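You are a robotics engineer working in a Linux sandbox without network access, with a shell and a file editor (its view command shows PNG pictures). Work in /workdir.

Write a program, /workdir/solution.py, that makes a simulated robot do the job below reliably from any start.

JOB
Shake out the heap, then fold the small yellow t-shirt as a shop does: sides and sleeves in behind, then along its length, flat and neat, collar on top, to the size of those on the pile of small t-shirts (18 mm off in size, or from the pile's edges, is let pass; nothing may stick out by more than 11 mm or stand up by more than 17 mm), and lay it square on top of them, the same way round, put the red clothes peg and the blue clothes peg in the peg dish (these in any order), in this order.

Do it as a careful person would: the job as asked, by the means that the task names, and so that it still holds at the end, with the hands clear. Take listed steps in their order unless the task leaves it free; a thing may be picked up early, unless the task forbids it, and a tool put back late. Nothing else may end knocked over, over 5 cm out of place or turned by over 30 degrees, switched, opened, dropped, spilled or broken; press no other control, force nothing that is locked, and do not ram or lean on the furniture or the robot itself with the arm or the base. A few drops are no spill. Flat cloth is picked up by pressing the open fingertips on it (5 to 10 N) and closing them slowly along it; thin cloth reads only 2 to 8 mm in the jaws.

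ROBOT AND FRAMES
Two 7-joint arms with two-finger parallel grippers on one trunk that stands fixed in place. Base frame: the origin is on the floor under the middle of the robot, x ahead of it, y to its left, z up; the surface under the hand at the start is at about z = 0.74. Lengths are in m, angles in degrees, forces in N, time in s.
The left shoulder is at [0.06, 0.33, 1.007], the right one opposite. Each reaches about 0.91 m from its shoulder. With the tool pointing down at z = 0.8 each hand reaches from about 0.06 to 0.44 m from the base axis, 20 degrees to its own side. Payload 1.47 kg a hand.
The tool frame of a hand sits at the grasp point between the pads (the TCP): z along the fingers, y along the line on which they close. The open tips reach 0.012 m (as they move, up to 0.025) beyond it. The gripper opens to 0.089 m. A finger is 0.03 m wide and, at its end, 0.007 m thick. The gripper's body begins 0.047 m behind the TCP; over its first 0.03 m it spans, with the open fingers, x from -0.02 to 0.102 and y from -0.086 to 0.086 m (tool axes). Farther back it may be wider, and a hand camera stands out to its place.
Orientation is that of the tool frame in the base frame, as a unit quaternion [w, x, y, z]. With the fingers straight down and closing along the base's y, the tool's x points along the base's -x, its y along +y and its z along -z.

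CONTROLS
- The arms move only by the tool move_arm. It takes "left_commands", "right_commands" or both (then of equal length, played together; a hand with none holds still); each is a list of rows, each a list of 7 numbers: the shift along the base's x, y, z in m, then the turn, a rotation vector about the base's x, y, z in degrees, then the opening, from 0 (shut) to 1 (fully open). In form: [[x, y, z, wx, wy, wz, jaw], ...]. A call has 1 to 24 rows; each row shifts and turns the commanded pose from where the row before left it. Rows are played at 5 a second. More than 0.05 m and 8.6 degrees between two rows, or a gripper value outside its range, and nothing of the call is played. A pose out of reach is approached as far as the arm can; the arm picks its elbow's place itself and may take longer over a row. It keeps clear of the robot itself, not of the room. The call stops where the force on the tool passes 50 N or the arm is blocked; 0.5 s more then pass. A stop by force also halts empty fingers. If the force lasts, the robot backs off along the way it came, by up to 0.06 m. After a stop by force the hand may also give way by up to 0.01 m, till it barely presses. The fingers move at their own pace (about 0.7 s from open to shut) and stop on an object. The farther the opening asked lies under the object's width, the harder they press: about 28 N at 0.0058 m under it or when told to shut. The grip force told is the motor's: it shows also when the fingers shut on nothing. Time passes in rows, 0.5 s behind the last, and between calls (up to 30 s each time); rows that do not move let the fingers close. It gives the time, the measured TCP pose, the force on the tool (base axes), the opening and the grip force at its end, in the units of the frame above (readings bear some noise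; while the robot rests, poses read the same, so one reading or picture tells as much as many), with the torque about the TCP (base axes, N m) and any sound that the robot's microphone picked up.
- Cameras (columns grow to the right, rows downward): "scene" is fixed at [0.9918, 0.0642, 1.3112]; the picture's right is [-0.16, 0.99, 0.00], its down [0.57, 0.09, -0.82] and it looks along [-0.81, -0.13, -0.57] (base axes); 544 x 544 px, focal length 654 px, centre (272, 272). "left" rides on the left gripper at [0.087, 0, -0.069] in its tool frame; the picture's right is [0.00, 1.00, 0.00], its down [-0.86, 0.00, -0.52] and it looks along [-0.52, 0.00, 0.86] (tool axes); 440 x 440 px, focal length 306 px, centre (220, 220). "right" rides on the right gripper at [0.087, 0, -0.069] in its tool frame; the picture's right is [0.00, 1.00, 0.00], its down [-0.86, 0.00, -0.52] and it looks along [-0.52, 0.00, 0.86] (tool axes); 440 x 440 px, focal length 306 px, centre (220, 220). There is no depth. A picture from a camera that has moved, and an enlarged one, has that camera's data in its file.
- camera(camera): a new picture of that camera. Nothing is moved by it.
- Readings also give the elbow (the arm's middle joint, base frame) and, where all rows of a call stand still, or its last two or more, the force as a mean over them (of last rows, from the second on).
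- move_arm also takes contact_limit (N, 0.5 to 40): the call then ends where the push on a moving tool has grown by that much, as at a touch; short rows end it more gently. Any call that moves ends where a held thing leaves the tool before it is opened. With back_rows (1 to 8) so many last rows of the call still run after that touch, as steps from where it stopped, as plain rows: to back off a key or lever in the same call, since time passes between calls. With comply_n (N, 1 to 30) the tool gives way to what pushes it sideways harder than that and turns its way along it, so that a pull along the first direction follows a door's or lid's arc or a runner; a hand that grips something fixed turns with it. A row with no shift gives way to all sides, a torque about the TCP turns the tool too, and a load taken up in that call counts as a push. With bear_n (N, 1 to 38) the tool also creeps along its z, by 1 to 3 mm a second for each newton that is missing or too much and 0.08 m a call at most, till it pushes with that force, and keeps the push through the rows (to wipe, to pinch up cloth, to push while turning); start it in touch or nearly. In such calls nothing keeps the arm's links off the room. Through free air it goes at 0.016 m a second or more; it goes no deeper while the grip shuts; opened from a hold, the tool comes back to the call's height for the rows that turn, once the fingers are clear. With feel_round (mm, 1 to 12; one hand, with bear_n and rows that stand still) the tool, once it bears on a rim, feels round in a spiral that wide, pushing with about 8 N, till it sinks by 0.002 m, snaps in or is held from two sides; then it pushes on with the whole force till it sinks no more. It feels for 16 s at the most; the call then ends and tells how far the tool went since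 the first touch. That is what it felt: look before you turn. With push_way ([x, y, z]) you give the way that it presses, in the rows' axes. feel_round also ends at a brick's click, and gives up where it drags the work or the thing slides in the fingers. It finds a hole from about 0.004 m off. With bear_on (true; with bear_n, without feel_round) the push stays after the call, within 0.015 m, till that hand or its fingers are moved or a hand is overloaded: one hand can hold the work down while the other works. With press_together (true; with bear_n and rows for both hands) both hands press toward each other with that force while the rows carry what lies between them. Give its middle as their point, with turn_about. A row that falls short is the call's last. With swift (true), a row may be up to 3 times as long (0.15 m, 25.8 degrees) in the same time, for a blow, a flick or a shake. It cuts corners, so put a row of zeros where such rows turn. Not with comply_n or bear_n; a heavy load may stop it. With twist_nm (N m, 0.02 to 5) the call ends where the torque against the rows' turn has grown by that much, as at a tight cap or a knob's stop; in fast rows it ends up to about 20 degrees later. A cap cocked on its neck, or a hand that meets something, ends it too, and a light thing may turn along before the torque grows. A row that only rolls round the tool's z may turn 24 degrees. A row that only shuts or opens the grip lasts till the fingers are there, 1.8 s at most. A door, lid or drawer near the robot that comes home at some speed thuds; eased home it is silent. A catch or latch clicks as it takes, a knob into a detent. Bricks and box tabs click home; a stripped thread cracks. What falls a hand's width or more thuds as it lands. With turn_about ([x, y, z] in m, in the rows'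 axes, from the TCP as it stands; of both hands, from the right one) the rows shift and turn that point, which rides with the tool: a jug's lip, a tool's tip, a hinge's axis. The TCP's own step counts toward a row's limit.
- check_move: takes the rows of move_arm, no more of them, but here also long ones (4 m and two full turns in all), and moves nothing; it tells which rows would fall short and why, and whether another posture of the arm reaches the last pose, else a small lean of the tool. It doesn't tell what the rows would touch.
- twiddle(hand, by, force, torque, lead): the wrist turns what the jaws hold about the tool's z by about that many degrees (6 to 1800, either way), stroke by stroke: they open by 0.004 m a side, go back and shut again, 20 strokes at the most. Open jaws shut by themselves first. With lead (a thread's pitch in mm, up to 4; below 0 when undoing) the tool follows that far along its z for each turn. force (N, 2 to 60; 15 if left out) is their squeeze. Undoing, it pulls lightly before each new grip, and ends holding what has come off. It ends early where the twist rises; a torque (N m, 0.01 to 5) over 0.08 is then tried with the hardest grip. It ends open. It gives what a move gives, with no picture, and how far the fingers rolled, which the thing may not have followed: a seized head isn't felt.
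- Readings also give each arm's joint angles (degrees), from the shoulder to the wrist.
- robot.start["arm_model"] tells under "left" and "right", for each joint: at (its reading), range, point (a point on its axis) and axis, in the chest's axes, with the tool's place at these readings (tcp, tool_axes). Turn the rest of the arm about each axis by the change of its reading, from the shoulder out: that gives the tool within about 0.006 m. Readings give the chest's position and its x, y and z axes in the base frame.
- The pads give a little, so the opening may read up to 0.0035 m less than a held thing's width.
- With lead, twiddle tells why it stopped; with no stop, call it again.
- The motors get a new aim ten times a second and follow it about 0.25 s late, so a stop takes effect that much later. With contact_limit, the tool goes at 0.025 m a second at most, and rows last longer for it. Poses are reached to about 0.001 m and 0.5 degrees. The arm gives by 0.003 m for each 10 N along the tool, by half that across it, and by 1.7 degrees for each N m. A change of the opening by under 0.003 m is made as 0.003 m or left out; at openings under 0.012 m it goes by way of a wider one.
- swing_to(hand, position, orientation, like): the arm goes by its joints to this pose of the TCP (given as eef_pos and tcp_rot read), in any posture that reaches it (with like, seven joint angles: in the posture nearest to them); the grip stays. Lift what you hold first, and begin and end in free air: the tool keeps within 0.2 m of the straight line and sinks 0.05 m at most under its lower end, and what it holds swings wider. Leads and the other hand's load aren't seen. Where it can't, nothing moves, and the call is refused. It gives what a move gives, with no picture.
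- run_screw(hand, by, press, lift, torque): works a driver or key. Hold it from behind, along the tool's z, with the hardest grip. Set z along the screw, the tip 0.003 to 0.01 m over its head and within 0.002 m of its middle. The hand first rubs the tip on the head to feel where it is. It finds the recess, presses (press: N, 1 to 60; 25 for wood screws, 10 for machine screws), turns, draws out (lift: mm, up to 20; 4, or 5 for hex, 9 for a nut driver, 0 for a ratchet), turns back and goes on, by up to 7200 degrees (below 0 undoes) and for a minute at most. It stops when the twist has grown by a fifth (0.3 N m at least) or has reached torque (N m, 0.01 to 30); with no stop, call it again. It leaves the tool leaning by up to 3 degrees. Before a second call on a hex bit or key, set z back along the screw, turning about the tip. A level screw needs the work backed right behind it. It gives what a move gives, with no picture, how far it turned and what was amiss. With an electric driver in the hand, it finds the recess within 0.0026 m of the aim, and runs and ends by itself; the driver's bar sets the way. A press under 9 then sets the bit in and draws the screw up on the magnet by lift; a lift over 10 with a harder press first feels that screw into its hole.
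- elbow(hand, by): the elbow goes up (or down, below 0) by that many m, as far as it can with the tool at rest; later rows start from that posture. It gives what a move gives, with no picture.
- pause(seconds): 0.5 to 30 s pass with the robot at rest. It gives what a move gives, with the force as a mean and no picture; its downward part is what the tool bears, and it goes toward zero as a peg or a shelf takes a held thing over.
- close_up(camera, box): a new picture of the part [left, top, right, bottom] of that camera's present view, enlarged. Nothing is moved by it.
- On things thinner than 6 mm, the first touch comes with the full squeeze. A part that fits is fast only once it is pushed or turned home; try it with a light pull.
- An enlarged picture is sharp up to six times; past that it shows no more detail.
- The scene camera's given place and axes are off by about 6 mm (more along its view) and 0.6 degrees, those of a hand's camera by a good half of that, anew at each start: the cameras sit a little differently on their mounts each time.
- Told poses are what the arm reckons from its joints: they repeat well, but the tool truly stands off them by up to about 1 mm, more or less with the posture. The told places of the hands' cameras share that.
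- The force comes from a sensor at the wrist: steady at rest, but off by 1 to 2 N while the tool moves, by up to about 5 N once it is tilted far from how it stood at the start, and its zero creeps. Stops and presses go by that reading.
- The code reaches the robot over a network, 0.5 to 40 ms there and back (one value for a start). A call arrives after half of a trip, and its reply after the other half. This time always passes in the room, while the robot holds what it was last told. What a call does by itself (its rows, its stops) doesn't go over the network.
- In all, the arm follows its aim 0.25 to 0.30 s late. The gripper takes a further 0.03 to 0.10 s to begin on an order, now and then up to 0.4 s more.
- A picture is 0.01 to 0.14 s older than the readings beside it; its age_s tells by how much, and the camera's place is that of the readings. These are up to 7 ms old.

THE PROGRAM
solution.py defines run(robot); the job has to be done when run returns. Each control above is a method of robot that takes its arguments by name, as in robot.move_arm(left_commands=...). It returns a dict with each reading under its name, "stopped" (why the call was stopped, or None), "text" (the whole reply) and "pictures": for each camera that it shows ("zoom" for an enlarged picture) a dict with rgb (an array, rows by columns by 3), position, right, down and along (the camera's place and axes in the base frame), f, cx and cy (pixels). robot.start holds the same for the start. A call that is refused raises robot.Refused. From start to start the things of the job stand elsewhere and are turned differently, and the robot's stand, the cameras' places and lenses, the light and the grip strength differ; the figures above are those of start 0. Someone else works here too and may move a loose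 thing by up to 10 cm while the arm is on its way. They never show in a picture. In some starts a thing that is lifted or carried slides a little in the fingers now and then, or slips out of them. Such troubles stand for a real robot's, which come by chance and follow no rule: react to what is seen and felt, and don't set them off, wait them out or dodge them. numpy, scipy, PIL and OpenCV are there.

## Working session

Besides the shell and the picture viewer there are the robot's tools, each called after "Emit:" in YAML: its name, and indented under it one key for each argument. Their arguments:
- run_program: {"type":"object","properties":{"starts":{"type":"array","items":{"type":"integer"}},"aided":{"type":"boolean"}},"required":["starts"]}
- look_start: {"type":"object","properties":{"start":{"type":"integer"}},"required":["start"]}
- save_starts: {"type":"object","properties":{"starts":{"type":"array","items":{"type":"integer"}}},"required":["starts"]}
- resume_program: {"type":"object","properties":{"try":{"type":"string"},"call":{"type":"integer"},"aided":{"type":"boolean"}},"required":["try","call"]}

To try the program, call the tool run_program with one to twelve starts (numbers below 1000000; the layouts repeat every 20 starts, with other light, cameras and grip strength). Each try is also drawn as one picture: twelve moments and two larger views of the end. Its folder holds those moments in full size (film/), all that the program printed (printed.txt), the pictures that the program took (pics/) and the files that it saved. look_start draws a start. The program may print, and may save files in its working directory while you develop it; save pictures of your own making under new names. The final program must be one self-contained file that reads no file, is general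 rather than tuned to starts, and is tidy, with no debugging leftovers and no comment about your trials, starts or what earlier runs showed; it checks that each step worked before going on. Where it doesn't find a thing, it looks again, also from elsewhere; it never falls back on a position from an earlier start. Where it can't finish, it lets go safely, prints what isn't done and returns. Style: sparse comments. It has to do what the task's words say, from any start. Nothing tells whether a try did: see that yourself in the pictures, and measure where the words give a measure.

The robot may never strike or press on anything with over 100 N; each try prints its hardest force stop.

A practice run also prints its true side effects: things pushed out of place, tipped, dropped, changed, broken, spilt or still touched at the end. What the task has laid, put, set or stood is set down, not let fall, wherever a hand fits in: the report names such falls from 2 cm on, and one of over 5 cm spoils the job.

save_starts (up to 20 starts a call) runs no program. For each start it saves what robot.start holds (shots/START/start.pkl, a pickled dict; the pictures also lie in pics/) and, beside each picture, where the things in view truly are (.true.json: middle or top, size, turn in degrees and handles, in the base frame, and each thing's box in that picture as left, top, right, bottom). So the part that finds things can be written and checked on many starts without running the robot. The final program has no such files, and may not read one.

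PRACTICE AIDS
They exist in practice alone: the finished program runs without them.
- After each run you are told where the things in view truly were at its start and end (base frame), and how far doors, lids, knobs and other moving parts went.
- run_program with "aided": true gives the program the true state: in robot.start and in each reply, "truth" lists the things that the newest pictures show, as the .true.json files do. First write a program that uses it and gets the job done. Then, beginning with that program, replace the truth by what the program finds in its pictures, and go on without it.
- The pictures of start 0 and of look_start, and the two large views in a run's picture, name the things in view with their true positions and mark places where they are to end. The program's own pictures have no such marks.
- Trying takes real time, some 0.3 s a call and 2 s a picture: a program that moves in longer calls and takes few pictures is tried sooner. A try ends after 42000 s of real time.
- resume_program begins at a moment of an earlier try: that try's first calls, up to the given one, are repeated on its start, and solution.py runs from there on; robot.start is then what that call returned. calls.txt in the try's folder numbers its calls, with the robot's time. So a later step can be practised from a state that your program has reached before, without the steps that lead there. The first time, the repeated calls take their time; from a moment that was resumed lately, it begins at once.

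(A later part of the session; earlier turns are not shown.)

```bash
cd /workdir; cat w/job.py
```

```text
class Job:
    def __init__(self, robot):
        self.robot, self.arms = robot, Arms(robot)
        self.steps = self.gaze = 0
        self.rest = {'left': (np.array([0.6, 0.27, 1.06]), facing(0), 1.),
                     'right': (np.array([0.45, -0.28, 1.24]), facing(0, 33), 1.)}
        self.things = {height: np.zeros(GN, 'u1') for height in (0.012, 0.03, 0.1)}
        self.pile_home = self.load = None

    # Looking

    def look(self, height=0.005):
        return View(self.robot.camera(camera='right')['pictures']['right'], height)

    def peek(self, xy, height, distance):
        """A view from straight above a place."""
        rot = facing(self.gaze, 31.3)
        nib = at(xy - 0.05 * distance * way(self.gaze), height + distance) - rot.apply([0.087, 0, -0.069 - NIB])
        self.arms.travel({'right': (nib, reaching('right', nib, rot), 1.)})
        self.arms.untwist('right')
        return self.look(height)

    def find(self, name, pick, places, height, distance=0.4):
        """Looks from place to place until a thing lies in the middle of the view."""
        for xy in places:
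            for _ in range(3):
                self.view = self.peek(np.asarray(xy, float), height, distance)
                thing = pick(self.view)
                if thing is None:
                    break
                if norm(thing.centre - xy) < 0.12 * distance:
                    return thing
                xy = thing.centre
        raise Unfinished(f'{name} was not found')

    def park(self, hands=HANDS):
        self.arms.travel({h: self.rest[h] for h in hands})
        for hand in hands:
            joints = self.arms.now[hand + '_joint angles']
            if not self.arms.there(hand, self.rest[hand][0], 0.03) or np.abs(np.subtract(joints, POSTURE[hand])).max() > 80:
                self.arms.swing(hand, *self.rest[hand][:2])

    def let_go(self):
        """Sets down what the hands hold and draws them back."""
        arms = self.arms
        for hand in HANDS:
            if arms.jaw[hand] < 0.2 and arms.holding([hand]):
                arms.move({hand: [(at(arms.nib(hand), 0.01),)]}, 0.02, contact_limit=5)
            arms.release([hand])
        arms.travel(self.rest)

    def home(self):
        """Takes both hands back and looks at the shirt."""
        self.park()
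        self.view = self.look()
        self.note(self.view)
        self.shirt = self.view.shirt() or self.find('the yellow t-shirt', View.shirt, around(self.base + [0.2, 0], 0.2), 0.005, 0.55)
        self.arms.room = self.chart()

    def note(self, view):
        """Adds the dish and the pegs to the things that are kept clear of."""
        for colour, height, least, most in (('teal', 0.03, 0.002, 0.02), ('blue', 0.012, 0.0003, 0.003), ('red', 0.012, 0.0003, 0.003)):
            for thing in view.things(colour, least, most):
                if thing.centre[0] > self.edge and thing.centre[1] > self.pile[1] + 0.2:
                    self.things[height] |= thing.mask

    def chart(self, *places):
        """The room that is left by the things, by the pile and by further places for the pile."""
        piles = [filled(corners(*pose, *self.size)) for pose in ((self.pile, self.pile_axis), *places)]
        return Room({**self.things, PILE: np.max(piles, 0)})

    def find_pile(self, places):
        if self.load:
            middle, u, *_ = self.packet(places[0], angle(self.pile_axis) + self.load[1], PILE)
            self.pile_axis = way(angle(u) - self.load[1])
            self.pile = middle - self.load[0] @ axes(self.pile_axis)
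        else:
            top = self.find('the pile', lambda v: next(iter(v.things('green', 0.01)), None), places, PILE - 0.004)
            self.pile, self.pile_axis, *size = top.frame(0)
            if not self.pile_home:
                self.size = np.add(size, (0.025, 0.016))
        self.arms.room = self.chart()
        say('pile', self.pile, angle(self.pile_axis), self.size)

    def packet(self, near, guess, base=0.):
        """Middle, axis (from fold to collar), length and width of the folded shirt."""
        self.shirt = self.find('the folded t-shirt', View.shirt, around(near, 0.2), base + 0.012)
        middle, u, _, width = self.shirt.frame(guess)
        along = (self.shirt.edge - middle)[np.abs((self.shirt.edge - middle) @ leftof(u)) < 0.075] @ u
        back, front = np.median(along[along < 0]), np.percentile(along[along > 0], 95)
        say('packet', middle + (front + back) / 2 * u, angle(u), front - back, width)
        return middle + (front + back) / 2 * u, u, front - back, width

    def survey(self):
        for hand in HANDS:
            self.arms.swing(hand, *self.rest[hand][:2])
        heap = self.find('the yellow t-shirt', View.shirt, around(np.array([0.5, -0.27]), 0.22), 0.005, 0.56)
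        views = [self.view] + [self.peek(np.array([x, heap.centre[1] + y]), 0.005, 0.52) for x, y in ((0.61, 0.15), (0.69, 0.24))]
        self.edge = views[0].table_edge(heap.centre)
        self.find_pile([b.centre for b in views[0].things('green', 0.004)[:1]] + around(heap.centre - [0, 0.35], 0.2))
        for mask in tall_things(views[1:]):
            self.things[0.1] |= mask
        for view in views[:2]:
            self.note(view)
        self.arms.room = self.chart()
        self.base, self.bearing = self.site()
        self.rest['left'][0][:] = 0.56, self.base[1] + 0.44, 1.02
        self.rest['right'][0][:2] = self.base + [0.05, -0.03]
        say('survey', heap.centre, self.edge, self.base, angle(self.bearing))
        self.home()

    # Choosing places

    def site(self):
        """Where the shirt is to lie flat: the middle of its hem, and its axis."""
        def pose(y, turn):
            return np.array([max(0.385, self.edge + 0.032 + 0.175 * abs(way(turn)[1])), y]), way(turn)

        def cost(y, turn):
            origin, u = pose(y, turn)
            spot = lambda along, out, height=0.: at(origin + along * u + out * leftof(u), height)
            crowded = beyond(*(0.035 - self.arms.room.gap(spot(along, side * out)) for along, out in OUTLINE for side in (1, -1)),
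                             0.01 - self.arms.room.gap([spot(along, 0.27, 0.07) for along in (0.33, 0.39)]))
            strained = beyond(span('left', spot(0, -0.16)) - 0.82, spot(0, 0.175)[1] + 0.06,
                              norm(spot(0.43, 0.16, 0.41) - SHOULDER['left']) - 0.895)
            return crowded + strained + 0.1 * abs(y + 0.24) + 0.0005 * abs(turn)
        return pose(*cheapest(cost, np.arange(-0.36, -0.15, 0.01), range(-15, 16, 3)))

    def stand(self, hand, xy, heading, least=0):
        """The pinch nearest to that asked for at which the hand fits between the other things."""
        frame = axes(self.pile_axis)
        inner = self.pile + np.clip(frame @ (xy - self.pile), 0.04 - self.size / 2, self.size / 2 - 0.04) @ frame
        if norm(inner - xy) < 0.07 and norm(self.shirt.points - inner, axis=1).min() < RES:
            return at(inner, PILE), facing(*stance(hand, inner, heading, least))
        for shift, turn, lean in DODGES:
            nib = at(np.maximum(xy + shift * unit(self.shirt.centre - xy), [self.edge + 0.02, -2]), 0)
            rot = facing(*stance(hand, nib, heading + turn, max(least, lean)))
            if self.arms.room.hand_gap(nib, rot) > 0.007:
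                say('  stand', hand, xy, shift, turn, lean)
                return nib, rot

    def strain(self, middle, u):
        """By how much a pile at that place is out of reach of two hands that lay the shirt on it."""
        left = middle + HOLD * leftof(u)
        return beyond(span('left', left + 0.11 * u) - 0.84, span('left', left - 0.14 * u) - 0.865,
                      0.28 - span('right', middle - HOLD * leftof(u) - 0.14 * u))

    def berth(self):
        """Places and axes for the pile and, beside it, for the folded shirt, where both hands reach them."""
        def pile_cost(x, y, turn):
            shift, spin = [x, y] - self.pile, turn - angle(self.pile_axis)
            return norm(shift) + 0.6 * abs(shift @ way(turn - spin / 2)) + 0.002 * abs(spin) + 0.02 * beyond(abs(spin) - 170 * norm(shift)) \
                + 20 * self.strain(np.array([x, y]), way(turn)) + 2 * beyond(y + 0.46)

        def shirt_cost(x, y, turn):
            middle, u = np.array([x, y]), way(turn)
            hands = {h: at(middle - 0.11 * u + side * HOLD * leftof(u), 0.015) for h, side in zip(HANDS, (1, -1))}
            outline = corners(middle, u, *self.size)
            outline = np.vstack([outline + share * (np.roll(outline, 1, 0) - outline) for share in (0, 0.25, 0.5, 0.75)])
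            return 0.05 * norm(middle - self.shirt.centre) + 0.0003 * abs(turn - pile_turn) + beyond(
                0.03 - room.gap(np.c_[outline, np.full(16, TABLE)]), span('left', middle + 0.066 * way(32)) - 0.775,
                0.43 - span('right', hands['right']), *(0.012 - room.hand_gap(hands[h], rot) for h, rot in abreast(u, 12).items()))
        *pile, pile_turn = cheapest(pile_cost, self.edge + np.arange(0.115, 0.35, 0.015), np.arange(-0.6, -0.35, 0.01), range(0, 31, 5))
        room = self.chart((np.array(pile), way(pile_turn)))
        *shirt, shirt_turn = cheapest(shirt_cost, np.arange(max(0.52, self.edge + 0.16), 0.7, 0.015), np.arange(-0.28, -0.1, 0.01), (0, 10, 20, 30))
        say('berth', np.array(pile), pile_turn, np.array(shirt), shirt_turn, shirt_cost(*shirt, shirt_turn))
        return (np.array(pile), pile_turn), (np.array(shirt), shirt_turn + 180)

    # Shaking out

    def trail(self, hand):
        """Lays the hanging shirt down in a line that ends near the robot, to the left."""
        end, length = self.base + [0.04, 0.17], 0.55 if hand == 'right' else 0.25
        self.arms.grip[hand] = facing(-20)
        if self.arms.carry({hand: [at(end + length * LINE, 0.6)]}, 0.08):
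            self.arms.carry({hand: [at(end + (length - 0.05) * LINE, 0.54), at(end + 0.03 * LINE, 0.05), at(end, 0.012)]}, 0.06)
        self.arms.release([hand])

    def shake_out(self, corner, bite):
        arms = self.arms
        xy, out = self.shirt.inside(corner, bite)
        hand = 'right' if stretch('right', at(xy, 0.03), facing(azimuth('right', xy), 44)) < 0.625 else 'left'
        if not arms.pinch({hand: self.stand(hand, xy, natural(hand, xy, angle(out)))}, 0.045):
            return None
        held = arms.carry({hand: [at(arms.nib(hand), 0.2)]}, 0.1)
        arms.grip[hand] = facing(0)
        if held and arms.carry({hand: [at(self.base + [0.18, -0.06 if hand == 'right' else 0.08], 0.62)]}, 0.1) \
                and arms.shake([hand], 0.09):
            self.trail(hand)
            return 'line'
        arms.release([hand])
        return 'heap'

    def landing(self, middle, across, gap):
        """The place nearest to middle at which both hands come down clear of other things."""
        def cost(*shift):
            total = norm(shift)
            for hand, side in zip(HANDS, (-1, 1)):
                nib = at(middle + shift + side * across * gap / 2, 0.012)
                total += 8 * beyond(0.015 - self.arms.room.hand_gap(nib, reaching(hand, nib, self.arms.grip[hand])), span(hand, nib) - 0.84)
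            return total
        return middle if cost(0, 0) == 0 else middle + cheapest(cost, (-0.03, 0, 0.03), np.arange(-0.08, 0.05, 0.02))

    def spread(self, tips, bite, middle, across, drag, hang, travel):
        """Holds the shirt taut by two corners, shakes it and lays it down, the hands ending at middle."""
        arms = self.arms
        spots = [self.shirt.inside(tip, bite)[0] for tip in tips]
        grips = {h: self.stand(h, xy, natural(h, xy, angle(spots[1] - spots[0]))) for h, xy in zip(HANDS, spots)}
        if not all(grip and span(h, grip[0]) < 0.86 for h, grip in grips.items()):
            return 'heap'
        line = grips['right'][0] - grips['left'][0]
        if norm(line) < 0.22:
            return 'heap'
        if not arms.pinch(grips):
            return None
        for h in HANDS:
            arms.grip[h] = facing(np.clip(wrap(heading_of(arms.grip[h]) + angle(across) - angle(line)), -130, 110))
        gap = min(norm(line) - 0.03, 0.41)

        def both(stops, step=0.048):
            return arms.carry({h: [at(xy + side * across * gap / 2, z) for xy, z in stops]
                               for h, side in zip(HANDS, (-1, 1))}, step)

        room = next((t for t in np.arange(travel, 0.2, -0.01)
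                     if norm(at(middle - t * drag - across * gap / 2, hang) - SHOULDER['left']) < 0.895), 0.2)
        fling = drag[0] < 0 and room < travel - 0.015
        high = [(middle - (room - (0.2 if fling else 0.13 * (drag[0] < 0))) * drag, hang + 0.07)]
        held, pull = both(high, 0.08), 0
        for _ in range(7):
            pull = (arms.force('left') - arms.force('right'))[:2] @ across / 2
            if not held or pull > 0.9:
                break
            gap += 0.016
            held = both(high)
        gap -= max(0, pull - 1) * 0.004
        end = self.landing(middle, across, gap) if drag[0] > 0 else middle
        begin = end - room * drag
        say('gap', gap, pull, 'travel', room, fling, end - middle)
        down = [(end - 0.04 * drag, 0.04), (end, 0.012)]
        held = held and arms.shake(HANDS, 0.06)
        if held and fling:
            # Where the arms are too short, the shirt is swung forward and set down at the end of its swing.
            swing = [(0.137, 0.07), (0.078, 0.07), (0.02, 0.07), (0.012, 0.04), (0.025, -0.015)]
            held = both([(begin + back * drag, hang + z) for back, z in swing] + down, 0.07)
        elif held:
            held = both([(begin, hang + 0.02)]) and both([(begin + 0.01 * drag, hang)] + down, 0.055)
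        if held:
            arms.release(HANDS)
            return 'spread'
        keeper = arms.holding(HANDS)[:1]
        self.park([h for h in HANDS if h not in keeper])
        for hand in keeper:
            self.trail(hand)
        return 'line' if keeper else 'heap'

    def align(self, side, stations, expected):
        """Moves the shirt's axis so that one flank lies at the expected distance from it."""
        seen = self.shirt.flank(self.origin, self.axis, side, stations)
        if (seen < 0).sum() < len(seen) / 2:
            slope, shift = theilslopes(side * (seen - expected)[seen > 0], stations[seen > 0], method='joint')[:2]
            self.origin = self.origin + shift * leftof(self.axis)
            self.axis = unit(self.axis + slope * leftof(self.axis))

    def extent(self):
        """Moves the origin to the hem and tells how far the collar lies from it."""
        along, across = (self.shirt.edge - self.origin) @ self.axis, (self.shirt.edge - self.origin) @ leftof(self.axis)
        near = along[(np.abs(across) < 0.08) & (along < along.mean())]
        hem = np.median(near) if len(near) else along.min()
        self.origin = self.origin + hem * self.axis
        return along.max() - hem

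    def lies_flat(self, hem):
        """Sets the shirt's axis from its hem and tells whether it lies open and flat."""
< truncated lines 276-415 >
...gth, np.sum(sides, 0))
            hem = self.end_of(self.origin + 0.1 * u, u)
            if length < 0.33 or attempt == 4 or not hem:
                return length < 0.33
            overhang = self.edge + 0.016 - min(xy[0] for xy in hem.values())
            if overhang > 0:
                middle = self.origin + 0.2 * u
                self.slide(middle, middle + (overhang + 0.018) * u, 0)
            elif self.arms.gather(hem, u, HEM_BITE, 0.009):
                self.hem_over(hem, length)
            self.home()

    def fold(self):
        """Folds the flat shirt; gives the result's middle, axis, length and width."""
        if self.fold_side(1):
            self.align(1, SIDE, self.crease(SIDE))
            if self.fold_side(-1) and self.fold_length():
                return self.packet(self.shirt.centre, angle(self.axis))

    # Stacking

    def slide(self, middle, goal, turn, base=0.):
        """Presses the open fingertips of both hands on the folded shirt, and moves and turns it where it lies."""
        arms = self.arms

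        def stop(hand, share, z):
            v = way(76 + turn * (share - 0.5)) * (1 if hand == 'left' else -1)
            nib = at(middle + share * (goal - middle) + 0.066 * v, base + z)
            return nib, reaching(hand, nib + 0.02 * UP, facing(angle(v)), 0.628)

        if not arms.travel({h: (*stop(h, 0, 0.07), 1.) for h in HANDS}):
            return
        arms.move({h: [stop(h, 0, z) for z in (0.04, 0.02, 0.008, 0.002)] for h in HANDS})
        low = {h: arms.nib(h)[2] - TABLE - base - np.clip((PRESS - arms.force(h)[2]) * 0.0012, -0.003, 0.005) for h in HANDS}
        arms.move({h: [stop(h, share, low[h]) for share in (0, 0, *np.linspace(0.1, 1, 10))] for h in HANDS}, bear_n=PRESS)
        arms.move({h: [(arms.nib(h) + z * UP,) for z in (0.02, 0.065)] for h in HANDS})

    def turn_round(self, packet, goal, wanted):
        """Turns the folded shirt clockwise until its axis points the wanted way, and brings it to a place."""
        for attempt in range(4):
            middle, u = packet[:2]
            turn = (wanted - angle(u) - 40) % 360 - 320
            if abs(turn) < 10 + 2 * attempt and norm(goal - middle) < 0.02:
                break
            steps = max(1, np.ceil(-turn / 88))
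            place_next = np.array([goal[0], middle[1] + (goal[1] - middle[1]) / steps])
            self.slide(middle, place_next, turn / steps)
            self.park(['left'])
            packet = self.packet(place_next, angle(u) + turn / steps)
        return packet

    def plan_push(self, goal, wanted):
        """The push on an edge of the pile that takes it nearest to a place and axis: its lean and its stops."""
        shift, turn = goal - self.pile, wrap(wanted - angle(self.pile_axis))
        shares, plans = np.linspace(0, 1, 5), []
        for quarter, skew in product(range(4), range(-24, 25, 6)):
            normal, depth, spin = angle(self.pile_axis) + 90 * quarter, self.size[quarter % 2] / 2, turn
            for _ in range(2):
                far = max(0.003, shift @ way(normal + skew + spin / 2))
                spin = np.clip(turn, -4 - 200 * far, 4 + 200 * far)
            middles = self.pile + far * (shares * way(normal + skew + spin * shares / 2)).T
            aside = -depth * np.tan(np.radians(skew)) - 0.0064 * np.radians(spin) / max(far, 0.05)
            stops = [(m - depth * way(a) + aside * leftof(way(a)), a) for m, a in zip(middles, normal + spin * shares)]
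            options = [(16, 0)] * bool(abs(wrap(normal - azimuth('right', stops[0][0]))) < 110) + BACKWARD
            tilts = next((t for t in options if all(0.16 < stretch('right', *pusher(*s, *t)[:2]) < 0.614 for s in stops[::4])), None)
            if tilts:
                cost = norm(goal - middles[-1]) + 0.0015 * abs(turn - spin) + 0.0001 * abs(skew) + 0.0004 * beyond(abs(tilts[1]), -tilts[0])
                plans.append((cost, tilts, stops, middles[-1], spin))
        return min(plans, key=lambda plan: plan[0])[1:]

    def push_pile(self, goal, wanted):
        arms = self.arms
        tilts, stops, expected, spin = self.plan_push(goal, wanted)
        say('push', tilts, stops[0], 'to', expected, angle(self.pile_axis) + spin)
        for clear in (0.02, 0.045):
            (start, rot, jaw), (end, _, _) = (pusher(xy - clear * way(a), a, *tilts) for xy, a in stops[::4])
            if not arms.travel({'right': (start + 0.1 * UP, rot, jaw)}):
                break
            arms.move({'right': [(start + 0.045 * UP, rot)]})
            if arms.move({'right': [(start, rot)]}, 0.02, contact_limit=6):
                self.pile_home = self.pile_home or (self.pile, angle(self.pile_axis))
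                arms.move({'right': [pusher(*stop, *tilts) for stop in stops] + [(end + 0.003 * UP,), (end + 0.1 * UP,)]}, 0.025)
                self.pile, self.pile_axis = expected, way(angle(self.pile_axis) + spin)
                break
        self.find_pile(around(self.pile, 0.2))

    def restore_pile(self):
        """Pushes the pile back to where it stood."""
        if not self.pile_home:
            return
        goal, wanted = self.pile_home
        self.park(['left'])
        self.find_pile(around(self.pile, 0.2))
        for attempt in range(6):
            off = norm(goal - self.pile)
            if max(off, 0.002 * abs(wanted - angle(self.pile_axis))) < 0.007 + 0.003 * attempt:
                break
            self.push_pile(goal + (off > 0.07) * np.array([-0.006, 0.025]), wanted)
        if norm(goal - self.pile) > 0.04:
            raise Unfinished('the pile is not back in its place')
        self.pile_home = None

    def lift(self, edges, u, bite, drop):
        """Lifts the folded shirt by its open end; puts it back if a half of it stays behind."""
        arms = self.arms
        if not arms.gather(edges, u, bite, 0.022):
            return False
        stops = (0, 0.02), (0.02, 0.07), (0.08, 0.16), (0.14, PILE + drop + 0.025)
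        paths = {h: [at(xy + (bite + far) * u, z) for far, z in stops] for h, xy in edges.items()}
        if arms.carry({h: path[1:] for h, path in paths.items()}, 0.04):
            along, across = axes(u) @ (GRID[opened(self.look().yellow, 0.004) > 0] - np.mean(list(edges.values()), 0)).T
            behind = np.sum((along < bite + 0.05) & (np.abs(across) < 0.1)) * RES ** 2
            say('  behind', behind)
            if behind < 0.003:
                return True
        self.lay_over({h: path[-2::-1] for h, path in paths.items()}, 0.04, -u)
        return False

    def lay_on_pile(self, spots, drop):
        """Lays the hanging shirt on the pile, fold first and front up; spots: where it is held, from its middle."""
        arms, ahead = self.arms, self.pile_axis
        arms.grip.update(abreast(ahead))
        ends = {h: self.pile + spot @ axes(ahead) for h, spot in spots.items()}
        starts = {h: at(xy - (drop + 0.012) * ahead, PILE + drop + 0.025) for h, xy in ends.items()}
        arc = (drop - 0.004, drop - 0.005), (0.6 * drop, 0.7 * drop), (0.2 * drop, 0.33 * drop), (0.012, 0.035), (0, 0.016)
        if arms.carry({h: [p + share * (arms.nib(h) - p) for share in (0.12, 0.03, 0)] for h, p in starts.items()}, 0.045) and \
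                arms.carry({h: [at(xy - back * ahead, PILE + z) for back, z in arc] for h, xy in ends.items()}, 0.035):
            arms.release(HANDS, 1.3 * ahead)
            return True
        for hand in arms.holding(HANDS):
            self.park([h for h in HANDS if h != hand])
            self.trail(hand)
        return False

    def misfit(self):
        """Looks at the shirt on the pile; tells how far its edges lie beyond the pile's: near, right, far and left."""
        self.park(['left'])
        middle, u, *size = self.packet(self.pile, angle(self.pile_axis), PILE)
        self.load = axes(self.pile_axis) @ (middle - self.pile), wrap(angle(u) - angle(self.pile_axis))
        spots = (self.shirt.edge - self.pile) @ axes(self.pile_axis).T
        edges = np.r_[-np.percentile(spots, 3, 0), np.percentile(spots, 97, 0)] - np.tile(self.size / 2, 2)
        say('RESULT', edges, self.load, np.array(size))
        return edges

    def stack(self, packet):
        """Brings the pile within reach of both hands and lays the shirt on it; gives the worst edge's error."""
        self.find_pile(around(self.pile, 0.2))
        berth, beside = self.berth()
        packet = self.turn_round(packet, *beside)
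        for attempt in range(6):
            if self.strain(self.pile, self.pile_axis) < 0.008 + 0.005 * attempt and self.pile[0] > self.edge + 0.08:
                break
            self.push_pile(*berth)
        for bite in (0.038, 0.045, 0.052):
            middle, u, length, _ = packet = self.packet(packet[0], angle(packet[1]))
            edges, drop = self.end_of(middle, -u), length - bite - 0.012
            if edges and length < 0.29 and self.lift(edges, -u, bite, drop):
                break
            self.park(['left'])
        else:
            return np.inf
        if not self.lay_on_pile({h: axes(u) @ (xy - middle) * [1, -1] - [bite, 0] for h, xy in edges.items()}, drop):
            return np.inf
        edges = self.misfit()
        for attempt in range(3):
            off, turn = (edges[2:] - edges[:2]) / 2 @ axes(self.pile_axis), self.load[1]
            if norm(off) < 0.006 + 0.002 * attempt and abs(turn) < 3 + attempt or norm(off) > 0.06:
                break
            self.slide(self.pile + off, self.pile, -turn, PILE)
            edges = self.misfit()
        return np.abs(edges).max()

    def do_shirt(self):
        state = 'heap'
        for tries_left in (2, 1, 0):
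            self.flatten(state)
            packet, worst = self.fold(), np.inf
            if packet and np.abs(packet[2:] - self.size).max() < (0.022 if tries_left else 0.06):
                worst = self.stack(packet)
            if worst < 0.02 or not tries_left:
                break
            for miss in range(5):
                self.home()
                state = self.shake_out(self.shirt.tip(way(60 + 30 * miss)), 0.02)
                if state:
                    self.load = None
                    break
            self.restore_pile()
            self.home()
            state = state or 'heap'
        if worst >= 0.02:
            raise Unfinished('the t-shirt does not lie neatly folded on the pile')

    # Pegs

    def peg_grip(self, view, colour, xy, heading):
        """The place and opening at which the fingers fit beside a peg."""
        others = [b.mask for kind in ('red', 'blue', 'teal') if kind != colour for b in view.things(kind, 0.0003, 0.02)]
        room, u = Room({0.03: np.max(others + [np.zeros(GN, 'u1')], 0)}), way(heading)

        def cost(along, across, width):
            tips = corners(xy + along * u + across * leftof(u), u, 0.03, width + 0.016)
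            tips = np.vstack([tips, (tips + tips[::-1]) / 2])
            return 3 * beyond(0.006 - room.gap([at(p, 0) for p in tips])) + 0.4 * abs(along) + abs(across) - width / 2
        along, across, width = cheapest(cost, (0, 0.008, -0.008), np.linspace(-0.006, 0.006, 7), (0.045, 0.039, 0.033))
        return xy + along * u + across * leftof(u), width, along

    def put_peg(self, colour, side):
        arms = self.arms
        beside = np.array([self.edge + 0.2, self.base[1] + 0.33])

        def pick(kind, least, most):
            return lambda view: min((b for b in view.things(kind, least, most) if b.centre[1] > self.base[1] - 0.1
                                     and b.centre[0] > self.edge), key=lambda b: norm(b.centre - beside), default=None)

        find_peg, find_dish = pick(colour, 0.0004, 0.003), pick('teal', 0.005, 0.02)
        middle, lying = beside + [0.04, 0], beside - [0.1, 0]
        for attempt in range(7):
            middle, u, length, width = self.find('the peg dish', find_dish, [middle] + around(beside, 0.2), 0.027, 0.3).frame(0)
            u = u if length > width else way(natural('right', middle, angle(u) + 90))
            peg = find_peg(View(self.view.pic, 0.012))
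            if peg and np.abs([u, leftof(u)] @ (peg.centre - middle)).max() < 0.035:
                return
            if attempt == 6:
                raise Unfinished(f'the {colour} peg is not in the dish')
            peg = self.find(f'the {colour} peg', find_peg, [peg.centre if peg else lying] + around(beside, 0.2), 0.008, 0.24)
            lying, heading = peg.centre, natural('right', peg.centre, angle(peg.long_axis()))
            rot = facing(heading, PEG_LEAN)
            xy, opening, along = self.peg_grip(self.view, colour, lying, heading)
            if not arms.travel({'right': (at(xy, 0.06), rot, opening / FULL)}):
                continue
            close = find_peg(self.look(0.008))
            if close is None or norm(close.centre - lying) > 0.015:
                continue
            xy = xy + (close.centre - lying) / 2
            say('peg', colour, lying, close.centre, xy, heading, opening, 'dish', middle, angle(u))
            arms.move({'right': [(at(xy, 0.03), rot)]})
            arms.move({'right': [(at(xy, 0.001), rot)]}, 0.01, contact_limit=4)
            low = arms.nib('right')[2] - TABLE
            if low < 0.009:
                arms.play({'right': [[0, 0, 0.0015, 0, 0, 0, 0.33], [0, 0, 0, 0, 0, 0, 0.1], [0, 0, 0, 0, 0, 0, 0.1]]})
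            arms.move({'right': [(at(xy, 0.043), rot)]}, 0.025)
            grip = arms.now['right_width']
            if low > 0.009 or not 0.0095 < grip < 0.026:
                arms.move({'right': [(at(xy, low + 0.008), rot), (at(xy, low + 0.008), rot, 0.4), (at(xy, 0.07), rot)]})
                continue
            goal, turned = middle + side * 0.012 * leftof(u) + along * u, facing(*stance('right', middle, angle(u), PEG_LEAN))
            if arms.move({'right': [(at(goal, 0.043), turned)]}, 0.035) and arms.there('right', at(goal, 0.043)):
                arms.move({'right': [(at(goal, low + 0.001), turned)]}, 0.01, contact_limit=3)
                if arms.nib('right')[2] - TABLE > low + 0.019:
                    arms.move({'right': [(at(goal, 0.043), turned), (at(xy, 0.043), rot), (at(xy, low + 0.003), rot)]}, 0.03)
            arms.play({'right': [[0, 0, z, 0, 0, 0, (grip + 0.008) / FULL] for z in (0, 0, 0.004, 0.015, 0.03)]})

    def do_pegs(self):
        self.rest['left'], self.gaze = (np.array([0.68, 0.27, 1.22]), facing(0, 45), 1.), 45
        self.park(['left'])
        self.put_peg('red', -1)
        self.put_peg('blue', 1)


def run(robot):
    job = Job(robot)
    undone = []
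    for step in (job.survey, job.do_shirt, job.restore_pile, job.do_pegs, job.park):
        try:
            step()
        except (Unfinished, robot.Refused) as trouble:
            undone.append(str(trouble))
            job.let_go()
            if step == job.survey:
                break
    print('Not done: ' + '; '.join(undone) if undone else 'Done.')
```

```bash
cd /workdir; sed -n 274,420p w/job.py
```

```text
    def lies_flat(self, hem):
        """Sets the shirt's axis from its hem and tells whether it lies open and flat."""
        shirt = self.shirt
        self.origin, self.axis = np.mean(hem, 0), leftof(unit(hem[1] - hem[0]))
        for _ in range(2):
            sides = [shirt.flank(self.origin, self.axis, side, WAIST) for side in (1, -1)]
            self.half = np.median(np.mean(sides, 0))
            self.align(1, WAIST, np.mean(sides, 0))
        length = self.extent()
        points = shirt.points - self.origin
        collar = points[points @ self.axis > length - 0.03].mean(0)
        askew = collar @ leftof(self.axis)
        sleeves = min(shirt.flank(self.origin, self.axis, side, np.linspace(0.3, 0.38, 5)).max() for side in (1, -1))
        self.axis = unit(self.axis + 0.6 * askew / length * leftof(self.axis))
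        say('flat', self.origin, angle(self.axis), 'area', shirt.area, 'len', length, 'half', self.half, 'askew', askew, 'sleeves', sleeves)
        return shirt.area > 0.153 and length > 0.44 and abs(askew) < 0.03 and sleeves > self.half + 0.008

    def flatten(self, state):
        """Works the shirt open until it lies flat, back up, with the hem toward the robot."""
        misses = lays = lines = 0
        slant = way(-84)
        by_sleeves = np.maximum([0.68, self.base[1]], [self.edge + 0.365, self.pile[1] + 0.375]), slant, leftof(slant), 0.33, 0.4
        while True:
            shirt, bite = self.shirt, 0.011 + 0.008 * misses
            hem = None if state in ('heap', 'line') else shirt.hem()
            flat = hem and self.lies_flat(hem)
            face_up = hem and (self.view.motif() & (cv2.erode(shirt.mask, disc(0.06)) > 0)).sum() > 80 and (flat or state == 'laid')
            say('STATE', state, 'hem', hem, 'flat', flat, 'face_up', face_up, 'area', shirt.area)
            if flat and not face_up and norm(self.origin - self.base) < 0.05 and self.axis @ self.bearing > 0.97:
                return
            self.steps += 1
            if self.steps > STEPS:
                raise Unfinished('the t-shirt would not lie flat')
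            if face_up:
                done = self.shake_out(shirt.tip(way(-70)), bite)
            elif state == 'laid' and not flat and lays < 2:
                done = self.spread([shirt.tip(way(82)), shirt.tip(way(-82))], bite, *by_sleeves)
                done = 'again' if done == 'spread' else done
            elif hem and lays < 2 + bool(flat):
                u = self.bearing
                done = self.spread(hem, bite + 0.006, self.base + 0.012 * u, -leftof(u), -u, 0.41, 0.43)
                done = 'laid' if done == 'spread' else done
            elif state == 'line':
                done = self.spread([shirt.tip(-LINE), shirt.tip(LINE)], bite, *by_sleeves)
            elif state == 'spread' and np.ptp(shirt.edge @ leftof(slant)) > 0.21:
                done = self.spread([shirt.tip(-slant), shirt.tip(way(-133))], bite, *by_sleeves)
                done = 'again' if done == 'spread' else done
            elif state == 'heap':
                done = self.shake_out(shirt.flap() if shirt.area < 0.045 else shirt.tip(way(100)), bite + 0.012)
            else:
                done = self.shake_out(shirt.tip(way(-76 if lines % 3 == 2 else 104)), bite)
                lines += done is not None
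            misses = (misses + 1) % 4 if done is None else 0
            lays = 0 if done in ('heap', 'line') else lays + (done == 'laid')
            state = done or state
            self.home()

    # Folding

    def crease(self, along):
        """How far from the shirt's axis a side is folded; the hem half is narrower, to hide behind the front."""
        return self.size[1] / 2 - 0.006 + 0.008 * along / 0.42

    def excess(self, side):
        out = self.shirt.flank(self.origin, self.axis, side, SIDE) - self.crease(SIDE)
        return out[SIDE < 0.13].max(), out[SIDE > 0.27].max()

    def lay_over(self, paths, step, away):
        arms = self.arms
        if not arms.carry(paths, step):
            for hand in arms.holding(paths):
                arms.carry({hand: paths[hand][-2:]}, step)
        arms.release(paths, away)

    def fold_side(self, side):
        """Folds one side in: the left hand takes the hem's corner and the right hand the sleeve."""
        for attempt in range(4):
            hem_out, sleeve_out = self.excess(side)
            say('side', side, self.origin, angle(self.axis), 'excess', hem_out, sleeve_out)
            hem_open, sleeve_open = hem_out > 0.03, sleeve_out > (0.052 if side > 0 else 0.03)
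            if not (hem_open or sleeve_open) or attempt == 3:
                return not (hem_open or sleeve_open)
            origin, u, v = self.origin, self.axis, side * leftof(self.axis)
            rim = self.shirt.edge
            along = (rim - origin) @ u
            grips = {}
            if hem_open:
                xy = rim[np.argmax(np.where(along < 0.08, rim @ (v - 0.7 * u), -9))] - 0.011 * v + 0.015 * u
                grips['left'] = self.stand('left', xy, angle(u) - (12 if side > 0 else 50), 44)
            if sleeve_open:
                xy = rim[np.argmax(np.where(along > 0.27, rim @ (v + 0.25 * u), -9))] - 0.014 * v - 0.008 * u
                grips['right'] = self.stand('right', xy, angle(u) + 12 * (side > 0))
            # The first fold also draws the shirt over, so that the left hand gets to its other side.
            need = np.clip(1.1 * (span('left', origin - 0.16 * v) - 0.8), 0, 0.045) * (side > 0 and len(grips) == 2)
            if self.arms.pinch(grips, lift=0.015):
                paths = {}
                for hand, (nib, rot) in grips.items():
                    along, out = (nib[:2] - origin) @ u, (nib[:2] - origin) @ v
                    pull = next((p for p in np.linspace(need, 0, 6) if self.arms.room.hand_gap(nib + [*p * v, 0.03], rot) > 0.004), 0)
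                    start, end = out + pull - 0.004, pull + 2 * self.crease(along) - out + SLACK[hand][side]
                    say('  fold', hand, along, out, pull, end)
                    paths[hand] = [at(origin + along * u + (start + (end - start) * share) * v,
                                      z + rise * (start - end) + (nib[2] - TABLE) * (share < 0.3)) for share, z, rise in ARC]
                self.lay_over(paths, 0.035, -v)
            self.home()
            self.align(-side, *((WAIST, self.half) if side > 0 else (SIDE, self.crease(SIDE))))
            self.extent()

    def end_of(self, middle, u):
        """For each hand a place on an end of the folded shirt; u leads from that end into the cloth."""
        places = {}
        for hand, side in zip(HANDS, (1, -1)):
            back = np.median(self.shirt.flank(middle, leftof(u), 1, side * np.linspace(HOLD - 0.012, HOLD + 0.012, 5)))
            if back < 0.05:
                return None
            places[hand] = middle + side * HOLD * leftof(u) - back * u
        return places

    def hem_over(self, hem, length):
        """Draws the held hem back until the collar is within reach, and lays it on the shoulders."""
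        arms, u, short = self.arms, self.axis, HEM_BITE + 0.018
        skew = {h: (xy - self.origin) @ u for h, xy in hem.items()}
        back = next((b for b in np.arange(0.02, 0.14, 0.005) if span('left', hem['left'] + (length - short - b) * u) < 0.825), 0.14)
        collar = length - back - 0.012

        def paths(stops):
            return {h: [at(xy + ((1 - share) * (HEM_BITE - back) + share * (collar - short - 2 * skew[h])) * u, z) for share, z in stops]
                    for h, xy in hem.items()}

        if arms.carry(paths(HEM_ARC[:1]), 0.035) and arms.carry(paths(HEM_ARC[1:4]), 0.04):
            spots = (GRID[opened(self.look().yellow, 0.004) > 0] - hem['right']) @ axes(u).T
            seen = spots[np.abs(spots[:, 1]) < 0.035, 0].max(initial=0) + skew['right']
            say('  back', back, 'collar', collar, 'seen', seen, 'skew', skew)
            collar = seen if abs(seen - collar) < 0.04 else collar
        self.lay_over(paths(HEM_ARC[4:]), 0.03, 1.3 * u)

    def fold_length(self):
        for attempt in range(5):
            sides = [self.shirt.flank(self.origin, self.axis, side, SIDE) for side in (1, -1)]
            self.align(1, SIDE, np.mean(sides, 0))
            length, u = self.extent(), self.axis
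            say('strip', self.origin, angle(u), length, np.sum(sides, 0))
            hem = self.end_of(self.origin + 0.1 * u, u)
            if length < 0.33 or attempt == 4 or not hem:
                return length < 0.33
            overhang = self.edge + 0.016 - min(xy[0] for xy in hem.values())
            if overhang > 0:
```

```bash
cd /workdir; cat w/vis.py; cat w/var.py w/tail.py w/dbg.py w/mk.sh
```

```text
RES = 0.002
WOOD = np.array([185., 140., 98.])
GX, GY, GN = 1.15, 0.45, (520, 720)


def cell(xy):
    xy = np.asarray(xy, float)
    return np.stack([GY - xy[..., 1], GX - xy[..., 0]], -1) / RES


def place(uv):
    uv = np.asarray(uv, float)
    return np.stack([GX - uv[..., 1] * RES, GY - uv[..., 0] * RES], -1)


GRID = place(np.dstack(np.meshgrid(np.arange(GN[1]), np.arange(GN[0]))))


def filled(outline):
    return cv2.fillPoly(np.zeros(GN, 'u1'), [cv2.convexHull(cell(outline).round().astype('i4'))], 1)


def disc(r):
    n = 2 * int(round(r / RES)) + 1
    return cv2.getStructuringElement(cv2.MORPH_ELLIPSE, (n, n))


def opened(mask, r):
    return cv2.morphologyEx(mask.astype('u1'), cv2.MORPH_OPEN, disc(r))


def closed(mask, r):
    return cv2.morphologyEx(mask.astype('u1'), cv2.MORPH_CLOSE, disc(r))


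def blobs(mask, least=0.):
    """The filled outlines of a mask, largest first."""
    found = cv2.findContours(mask.astype('u1'), cv2.RETR_EXTERNAL, cv2.CHAIN_APPROX_NONE)[0]
    found = sorted((c for c in found if cv2.contourArea(c) * RES ** 2 > least), key=cv2.contourArea, reverse=True)
    return [Blob(c) for c in found[:8]]


class Blob:
    def __init__(self, contour):
        self.mask = cv2.drawContours(np.zeros(GN, 'u1'), [contour], -1, 1, -1)
        self.edge = place(contour[:, 0])
        self.points = place(np.argwhere(self.mask)[:, ::-1])
        self.centre = self.points.mean(0)
        self.area = len(self.points) * RES ** 2

    def turn(self, r):
        """How sharply the outline turns outward at each of its points, seen over a length r."""
        n = int(r / RES / 1.1)
        back, ahead = self.edge - np.roll(self.edge, n, 0), np.roll(self.edge, -n, 0) - self.edge
        return wrap(angle(ahead.T) - angle(back.T))

    def inside(self, xy, inset):
        """A place just inside the outline near xy, and the way that leads outward from it."""
        rim = self.edge[np.argmin(norm(self.edge - xy, axis=1))]
        out = unit(rim - self.points[norm(self.points - rim, axis=1) < 0.04].mean(0))
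        return rim - inset * out, out

    def tip(self, toward):
        """The corner that lies far out in a direction."""
        return self.edge[np.argmax(self.edge @ toward + 0.0005 * self.turn(0.025))]

    def flap(self):
        """The corner of a square flap, as a cuff makes it: the inner end of a straight stretch between two corners."""
        whole = blobs(filled(self.edge))[0]
        turn, n = whole.turn(0.035), len(whole.edge)
        gap = np.array([norm(self.edge - p, axis=1).min() for p in whole.edge])
        best = -1e9, 0, 0
        for i in range(n):
            for j in range(i + 36, i + 50):
                run = np.arange(i, j) % n
                bow = np.abs((whole.edge[run] - whole.edge[i]) @ leftof(unit(whole.edge[j % n] - whole.edge[i])))
                best = max(best, (turn[i] + turn[j % n] - 6000 * (bow + gap[run]).mean(), i, j % n))
        end = min(whole.edge[list(best[1:])], key=lambda p: norm(p - whole.centre))
        return self.edge[np.argmax(self.turn(0.018) - 3000 * norm(self.edge - end, axis=1))]

    def hem(self):
        """The two corners of a square end as wide as the shirt's body, if one faces the robot."""
        best, some = (0,), self.points[::3]
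        for u in map(way, range(-60, 61, 2)):
            along, across = some @ u, some @ leftof(u)
            start = np.percentile(along, 1)
            band = across[along < start + 0.12]
            width = np.ptp(np.percentile(band, [0.5, 99.5]))
            fill = 3 * len(band) * RES ** 2 / (0.122 * width)
            if 0.27 < width < 0.385 and fill > best[0]:
                best = fill, u, start
        if best[0] < 0.95 or self.area < 0.1:
            return None
        _, u, start = best
        rim = self.edge[self.edge @ u < start + 0.12]
        return [rim[np.argmax(rim @ (side * leftof(u) - u))] for side in (1, -1)]

    def flank(self, origin, u, side, stations):
        """How far the outline lies from an axis, to one side of it, at stations along it."""
        along, out = (self.edge - origin) @ u, side * (self.edge - origin) @ leftof(u)
        return np.array([out[np.abs(along - s) < 0.004].max(initial=-1) for s in stations])

    def frame(self, guess):
        """Middle, axis (the one nearest to a guess), length and width of a rectangular thing."""
        chords = np.roll(self.edge, -5, 0) - np.roll(self.edge, 5, 0)
        slopes = angle(chords.T)
        mean = np.degrees(np.angle(np.exp(4j * np.radians(slopes)).sum())) / 4
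        for _ in range(3):
            off = wrap(slopes - mean, 90)
            mean += np.sum(off[np.abs(off) < 15]) / max(1, np.sum(np.abs(off) < 15))
        u = way(guess + wrap(mean - guess, 90))
        ends = []
        for e in (u, leftof(u)):
            stations = np.linspace(*np.percentile((self.points - self.centre) @ leftof(e), [12, 88]), 15)
            ends.append([np.median(self.flank(self.centre, leftof(e), side, stations)) for side in (-1, 1)])
        (front, back), (left, right) = ends
        return self.centre + (front - back) / 2 * u + (left - right) / 2 * leftof(u), u, front + back, left + right

    def long_axis(self):
        return np.linalg.eigh(np.cov(self.points.T))[1][:, 1]


def grown(mask, r):
    return cv2.distanceTransform((mask == 0).astype('u1'), cv2.DIST_L2, 3) * RES <= r


def smooth(values, weight, r, doubt=1e-3):
    """The local mean of values over the places that have weight."""
    def blur(a):
        small = cv2.resize(a.astype('f4'), None, fx=0.25, fy=0.25, interpolation=cv2.INTER_AREA)
        return cv2.resize(cv2.GaussianBlur(small, (0, 0), r / RES / 4), GN[::-1])
    return blur(values * weight) / (blur(weight) + doubt)


def laid(pic, image, height):
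    """A camera's image as it falls on a level plane."""
    ray = np.dstack([GRID, np.full(GN, TABLE + height)]) - pic['position']
    depth = np.maximum(ray @ pic['along'], 1e-3)
    u = pic['cx'] + pic['f'] * (ray @ pic['right']) / depth - 0.5
    v = pic['cy'] + pic['f'] * (ray @ pic['down']) / depth - 0.5
    return cv2.remap(image, u.astype('f4'), v.astype('f4'), cv2.INTER_LINEAR)


def tall_things(views):
    """Where two views from above agree best on a plane well above the table, and the wickerwork that joins on."""
    grains = []
    for view in views:
        grey = np.log(np.asarray(view.pic['rgb'], 'f4')[..., 1:].mean(2) + 8)
        grains.append(cv2.GaussianBlur(grey, (0, 0), 1) - cv2.GaussianBlur(grey, (0, 0), 3))
        grains[-1][3 * len(grey) // 4:] = 0
    heights, match = np.arange(-0.03, 0.13, 0.005), []
    for height in heights:
        a, b = (laid(view.pic, grain, height) for view, grain in zip(views, grains))
        match.append(cv2.GaussianBlur(a * b, (0, 0), 6) / (cv2.GaussianBlur(a * a + b * b, (0, 0), 6) / 2 + 2e-5))
    sure, height = np.max(match, 0) > 0.55, heights[np.argmax(match, 0)]
    known = [grown(v.sure, 0.04) | grown(opened(v.colours['teal'], 0.01), 0.02) for v in views]
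    raised = sure & (height > np.median(height[sure]) + 0.055) & ~np.any(known, 0)
    raised = closed(opened(raised, 0.006), 0.03)
    straw = opened(closed(np.all([view.straw for view in views], 0), 0.006), 0.02) & grown(raised, 0.13)
    return [filled(b.edge) for b in blobs(raised | straw, 0.0012) if raised[b.mask > 0].sum() * RES ** 2 > 0.0012]


class Room:
    """Tells how far places lie from what stands on the table; things: a mask for each height."""

    def __init__(self, things):
        depth = lambda mask: cv2.distanceTransform(mask.astype('u1'), cv2.DIST_L2, 3) * RES
        self.maps = {height: depth(mask == 0) - depth(mask) for height, mask in things.items()}

    def gap(self, points):
        points = np.atleast_2d(points)
        col, row = np.clip(cell(points[:, :2]), 0, (GN[1] - 1, GN[0] - 1)).astype(int).T
        return min(np.maximum(far[row, col], points[:, 2] - TABLE - height).min() for height, far in self.maps.items())

    def hand_gap(self, nib, rot):
        return self.gap(nib + rot.apply(HULL))


class View:
    """A picture laid out on a level plane, with its colours sorted."""

    def __init__(self, pic, height=0.005):
        self.pic = pic
        rgb = cv2.GaussianBlur(np.asarray(pic['rgb'], 'f4'), (0, 0), 0.7)
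        flat = laid(pic, np.dstack([rgb, np.ones(rgb.shape[:2], 'f4')]), height)
        self.seen = flat[..., 3] > 0.999
        self.rgb = flat[..., :3] * self.seen[..., None]
        r, g, b = np.moveaxis(self.rgb + 1, 2, 0)
        woody = (r > g) & (g > b) & (b > 0.55 * g) & (g > 60) & (r > 1.15 * b)
        wood = np.median(self.rgb[woody], axis=0) if woody.sum() > 500 else WOOD
        hue = (g - b) / np.maximum(r - b, 8) - (wood[1] - wood[2]) / (wood[0] - wood[2])
        rich = wood[2] / wood[1] - b / g
        warm = (r > g * 0.97) & (r > 1.25 * b) & (g > 18)
        dim = np.clip(1 - g / wood[1], 0, 1)
        self.sure = opened(warm & (hue + 0.45 * rich - 0.22 * dim > 0.2) & (hue > 0.08) & (rich > 0.22), 0.004)
        bare = woody & (np.abs(hue) < 0.06) & (r < 252) & ~grown(self.sure, 0.03)
        hue = hue - smooth(hue, bare, 0.05)
        soft = cv2.GaussianBlur(hue, (0, 0), 1.5)
        # Overexposed wood looks yellowish, so there the cloth has to outdo the wood around it.
        glare = woody & (r > 250) & (rich < 0.05) & (g < 235) & ~grown(self.sure, 0.06)
        bar = 0.028 + (r > 248) * 2 * smooth(np.maximum(hue, 0), glare, 0.05, 0.04)
        plain = (hue + 0.45 * rich - 0.22 * dim > 0.08) & (hue > 0.055) & (rich > 0.06)
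        shiny = (soft > bar) & (hue > 0.6 * bar) & (dim < 0.1)
        self.yellow = warm & (plain & grown(self.sure, 0.03) | shiny & grown(self.sure, 0.12))
        self.straw = warm & (soft > bar - 0.006)
        r, g, b = np.moveaxis((self.rgb + 4) * (WOOD / wood) * (wood[1] / WOOD[1]), 2, 0)
        self.colours = {'green': (g > 1.08 * r) & (g > 1.14 * b) & (g > 0.25 * wood[1]),
                        'teal': (g > 1.25 * r) & (b > 0.86 * g) & (b < 1.22 * g),
                        'blue': (b > 1.25 * g) & (b > 1.3 * r),
                        'red': (r > 1.9 * g) & (r > 1.9 * b) & ((b > 0.55 * g) | (r > 2.6 * g)) & (r > 0.25 * wood[0]),
                        'pale': rich < -0.14}

    def shirt(self):
        cloth = closed(self.yellow, 0.002)
        cloth |= closed(cloth, 0.03) & grown(self.motif(), 0.006)
        found = blobs(opened(cloth, 0.004), 0.004)
        return max(found, key=lambda b: self.sure[b.mask > 0].sum(), default=None)

    def motif(self):
        return (self.colours['pale'] | self.colours['red']) & ~self.colours['teal'] & ~self.colours['green']

    def things(self, colour, least, most=1.):
        mask = closed(self.colours[colour], 0.004) & ~closed(self.sure, 0.04 * (colour in ('red', 'blue')))
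        return [b for b in blobs(opened(mask, 0.002), least) if b.area < most]

    def table_edge(self, xy):
        """How far ahead the table begins, on the robot's side of xy."""
        (left, top), (right, _) = cell([xy + [-0.14, 0.12], xy - [0, 0.12]]).astype(int)
        light = cv2.blur(np.log(self.rgb[top:, left:right] + 10), (5, 3))
        valid = self.seen[top:, left:right]
        change = np.abs(light[:-7] - light[7:]).max(2) * (valid[:-7] & valid[7:])
        change = np.percentile(change, 30, axis=1)
        first = np.argmax(change > min(0.12, 0.5 * change.max()))
        return place([0, top + first + 6])[0]

def stereo(j, xy):
    j.park(['left'])
    for dy in (-0.06, 0.06): j.peek(xy + [-0.02, dy], 0.04, 0.36)
def dev_shirt(s):
    s.flatten('heap')
    packet = s.fold()
    if not (packet and np.abs(packet[2:] - s.size).max() < 0.06): raise Unfinished('size')
    worst = s.stack(packet)
    say('WORST', worst)
    if s.load and not getattr(s, 'slid', 0):
        s.slide(s.pile + s.load[0] @ axes(s.pile_axis), s.pile + s.load[0] @ axes(s.pile_axis) + [0.006, 0.006], 0, PILE)
        s.misfit()
_slide = Job.slide
def slide(s, middle, goal, turn, base=0.):
    s.slid = base > 0; say('SLIDE', middle, goal - middle, turn, base)
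    _slide(s, middle, goal, turn, base)
Job.slide = slide
_spread, _shake = Job.spread, Job.shake_out
def late():
    if time.time() - T0 > 4600: raise Unfinished('flatten took too long')
Job.spread = lambda s, *a: late() or _spread(s, *a)
Job.shake_out = lambda s, *a: late() or _shake(s, *a)
Job.do_shirt = dev_shirt
Job.do_pegs = lambda s: None
_run = run
def run(robot):
    if 'variant' in globals(): variant(robot)
    spy = Spy(robot); jobs = []; init = Job.__init__
    Job.__init__ = lambda s, r: (init(s, r), jobs.append(s))[0]
    try: _run(spy)
    except Exception: say(traceback.format_exc())
    try:
        j = jobs[0]; spy.late = 1
        if j.load:
            for dy in (-0.06, 0.06): j.peek(j.pile + [-0.02, dy], 0.04, 0.36)
    except Exception: say(traceback.format_exc())
import sys, time, traceback, signal
np.set_printoptions(precision=3, suppress=True, linewidth=250)
LOG = open('log.txt', 'w'); T0 = time.time(); TRUTH = {}
def say(*a): print(*[round(float(x), 4) if isinstance(x, (float, np.floating)) else x for x in a], file=LOG, flush=True)
def _dog(*a): raise SystemExit('watchdog')
try: signal.signal(signal.SIGVTALRM, _dog); signal.setitimer(signal.ITIMER_VIRTUAL, 600, 5)
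except Exception as e: say('no watchdog', e)
class Spy:
    def __init__(s, robot): s.robot = robot; s.start = robot.start; s.Refused = robot.Refused; s.n = 0; s.note(robot.start); s.old = None
    def note(s, r):
        for t in r.get('truth') or []:
            if 'centre' in t:
                if 'yellow' not in t['name'] and (t['name'] not in TRUTH or norm(np.subtract(t['centre'], TRUTH[t['name']]['centre'])) > 0.003): say('   thing', t['name'], t['centre'], t.get('yaw'), t.get('tilt'))
                TRUTH[t['name']] = t
    def __getattr__(s, name):
        def call(**k):
            if time.time() - T0 > LIMIT and name == 'camera' and not getattr(s, 'late', 0): s.late = 1; raise Unfinished('real time')
            r = getattr(s.robot, name)(**k); s.n += 1
            f = sys._getframe(1); names = []
            while f and f.f_code.co_name != 'run': names.append(f.f_code.co_name); f = f.f_back
            tag = '.'.join(n for n in names[::-1] if n not in ('play', 'move', 'flatten', 'fold'))
            if name == 'camera':
                say(f'#{s.n} look', k['camera'], tag)
                for t in r.get('truth') or []:
                    if 'yellow' in t['name']: say('   truth', {k: v for k, v in t.items() if k not in ('name', 'box')})
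                s.note(r); return r
            if name == 'check_move': return r
            hs = [h for h in HANDS if h + '_commands' in k or k.get('hand') == h]
            say(f"#{s.n} [{r['time_s']:.1f}s/{time.time()-T0:.0f}] {tag or 'run'}", *[f"{h[0]}:{np.array(r[h+'_eef_pos'])} F{np.array(r[h+'_force'])} {('T'+str(np.array(r[h+'_ft_torque']))+' ') if 'gather' in tag else ''}w{r[h+'_width']} J{np.round(r[h+'_joint angles']).astype(int)}" for h in hs])
            for l in r['text'].split('\n'):
                key = l.split(':')[0]
                if l and not (key.startswith(('left_', 'right_', 'chest', 'time_s', 'truth', 'stops so far', 'hardest')) or 'allow a turn' in key): say('     >', l[:260])
            return r
        return call
LIMIT = 8500
cd /workdir/w; cat head.py consts.py dbg.py vis.py arms.py job.py ${1:-tail.py} > ../solution.py
```

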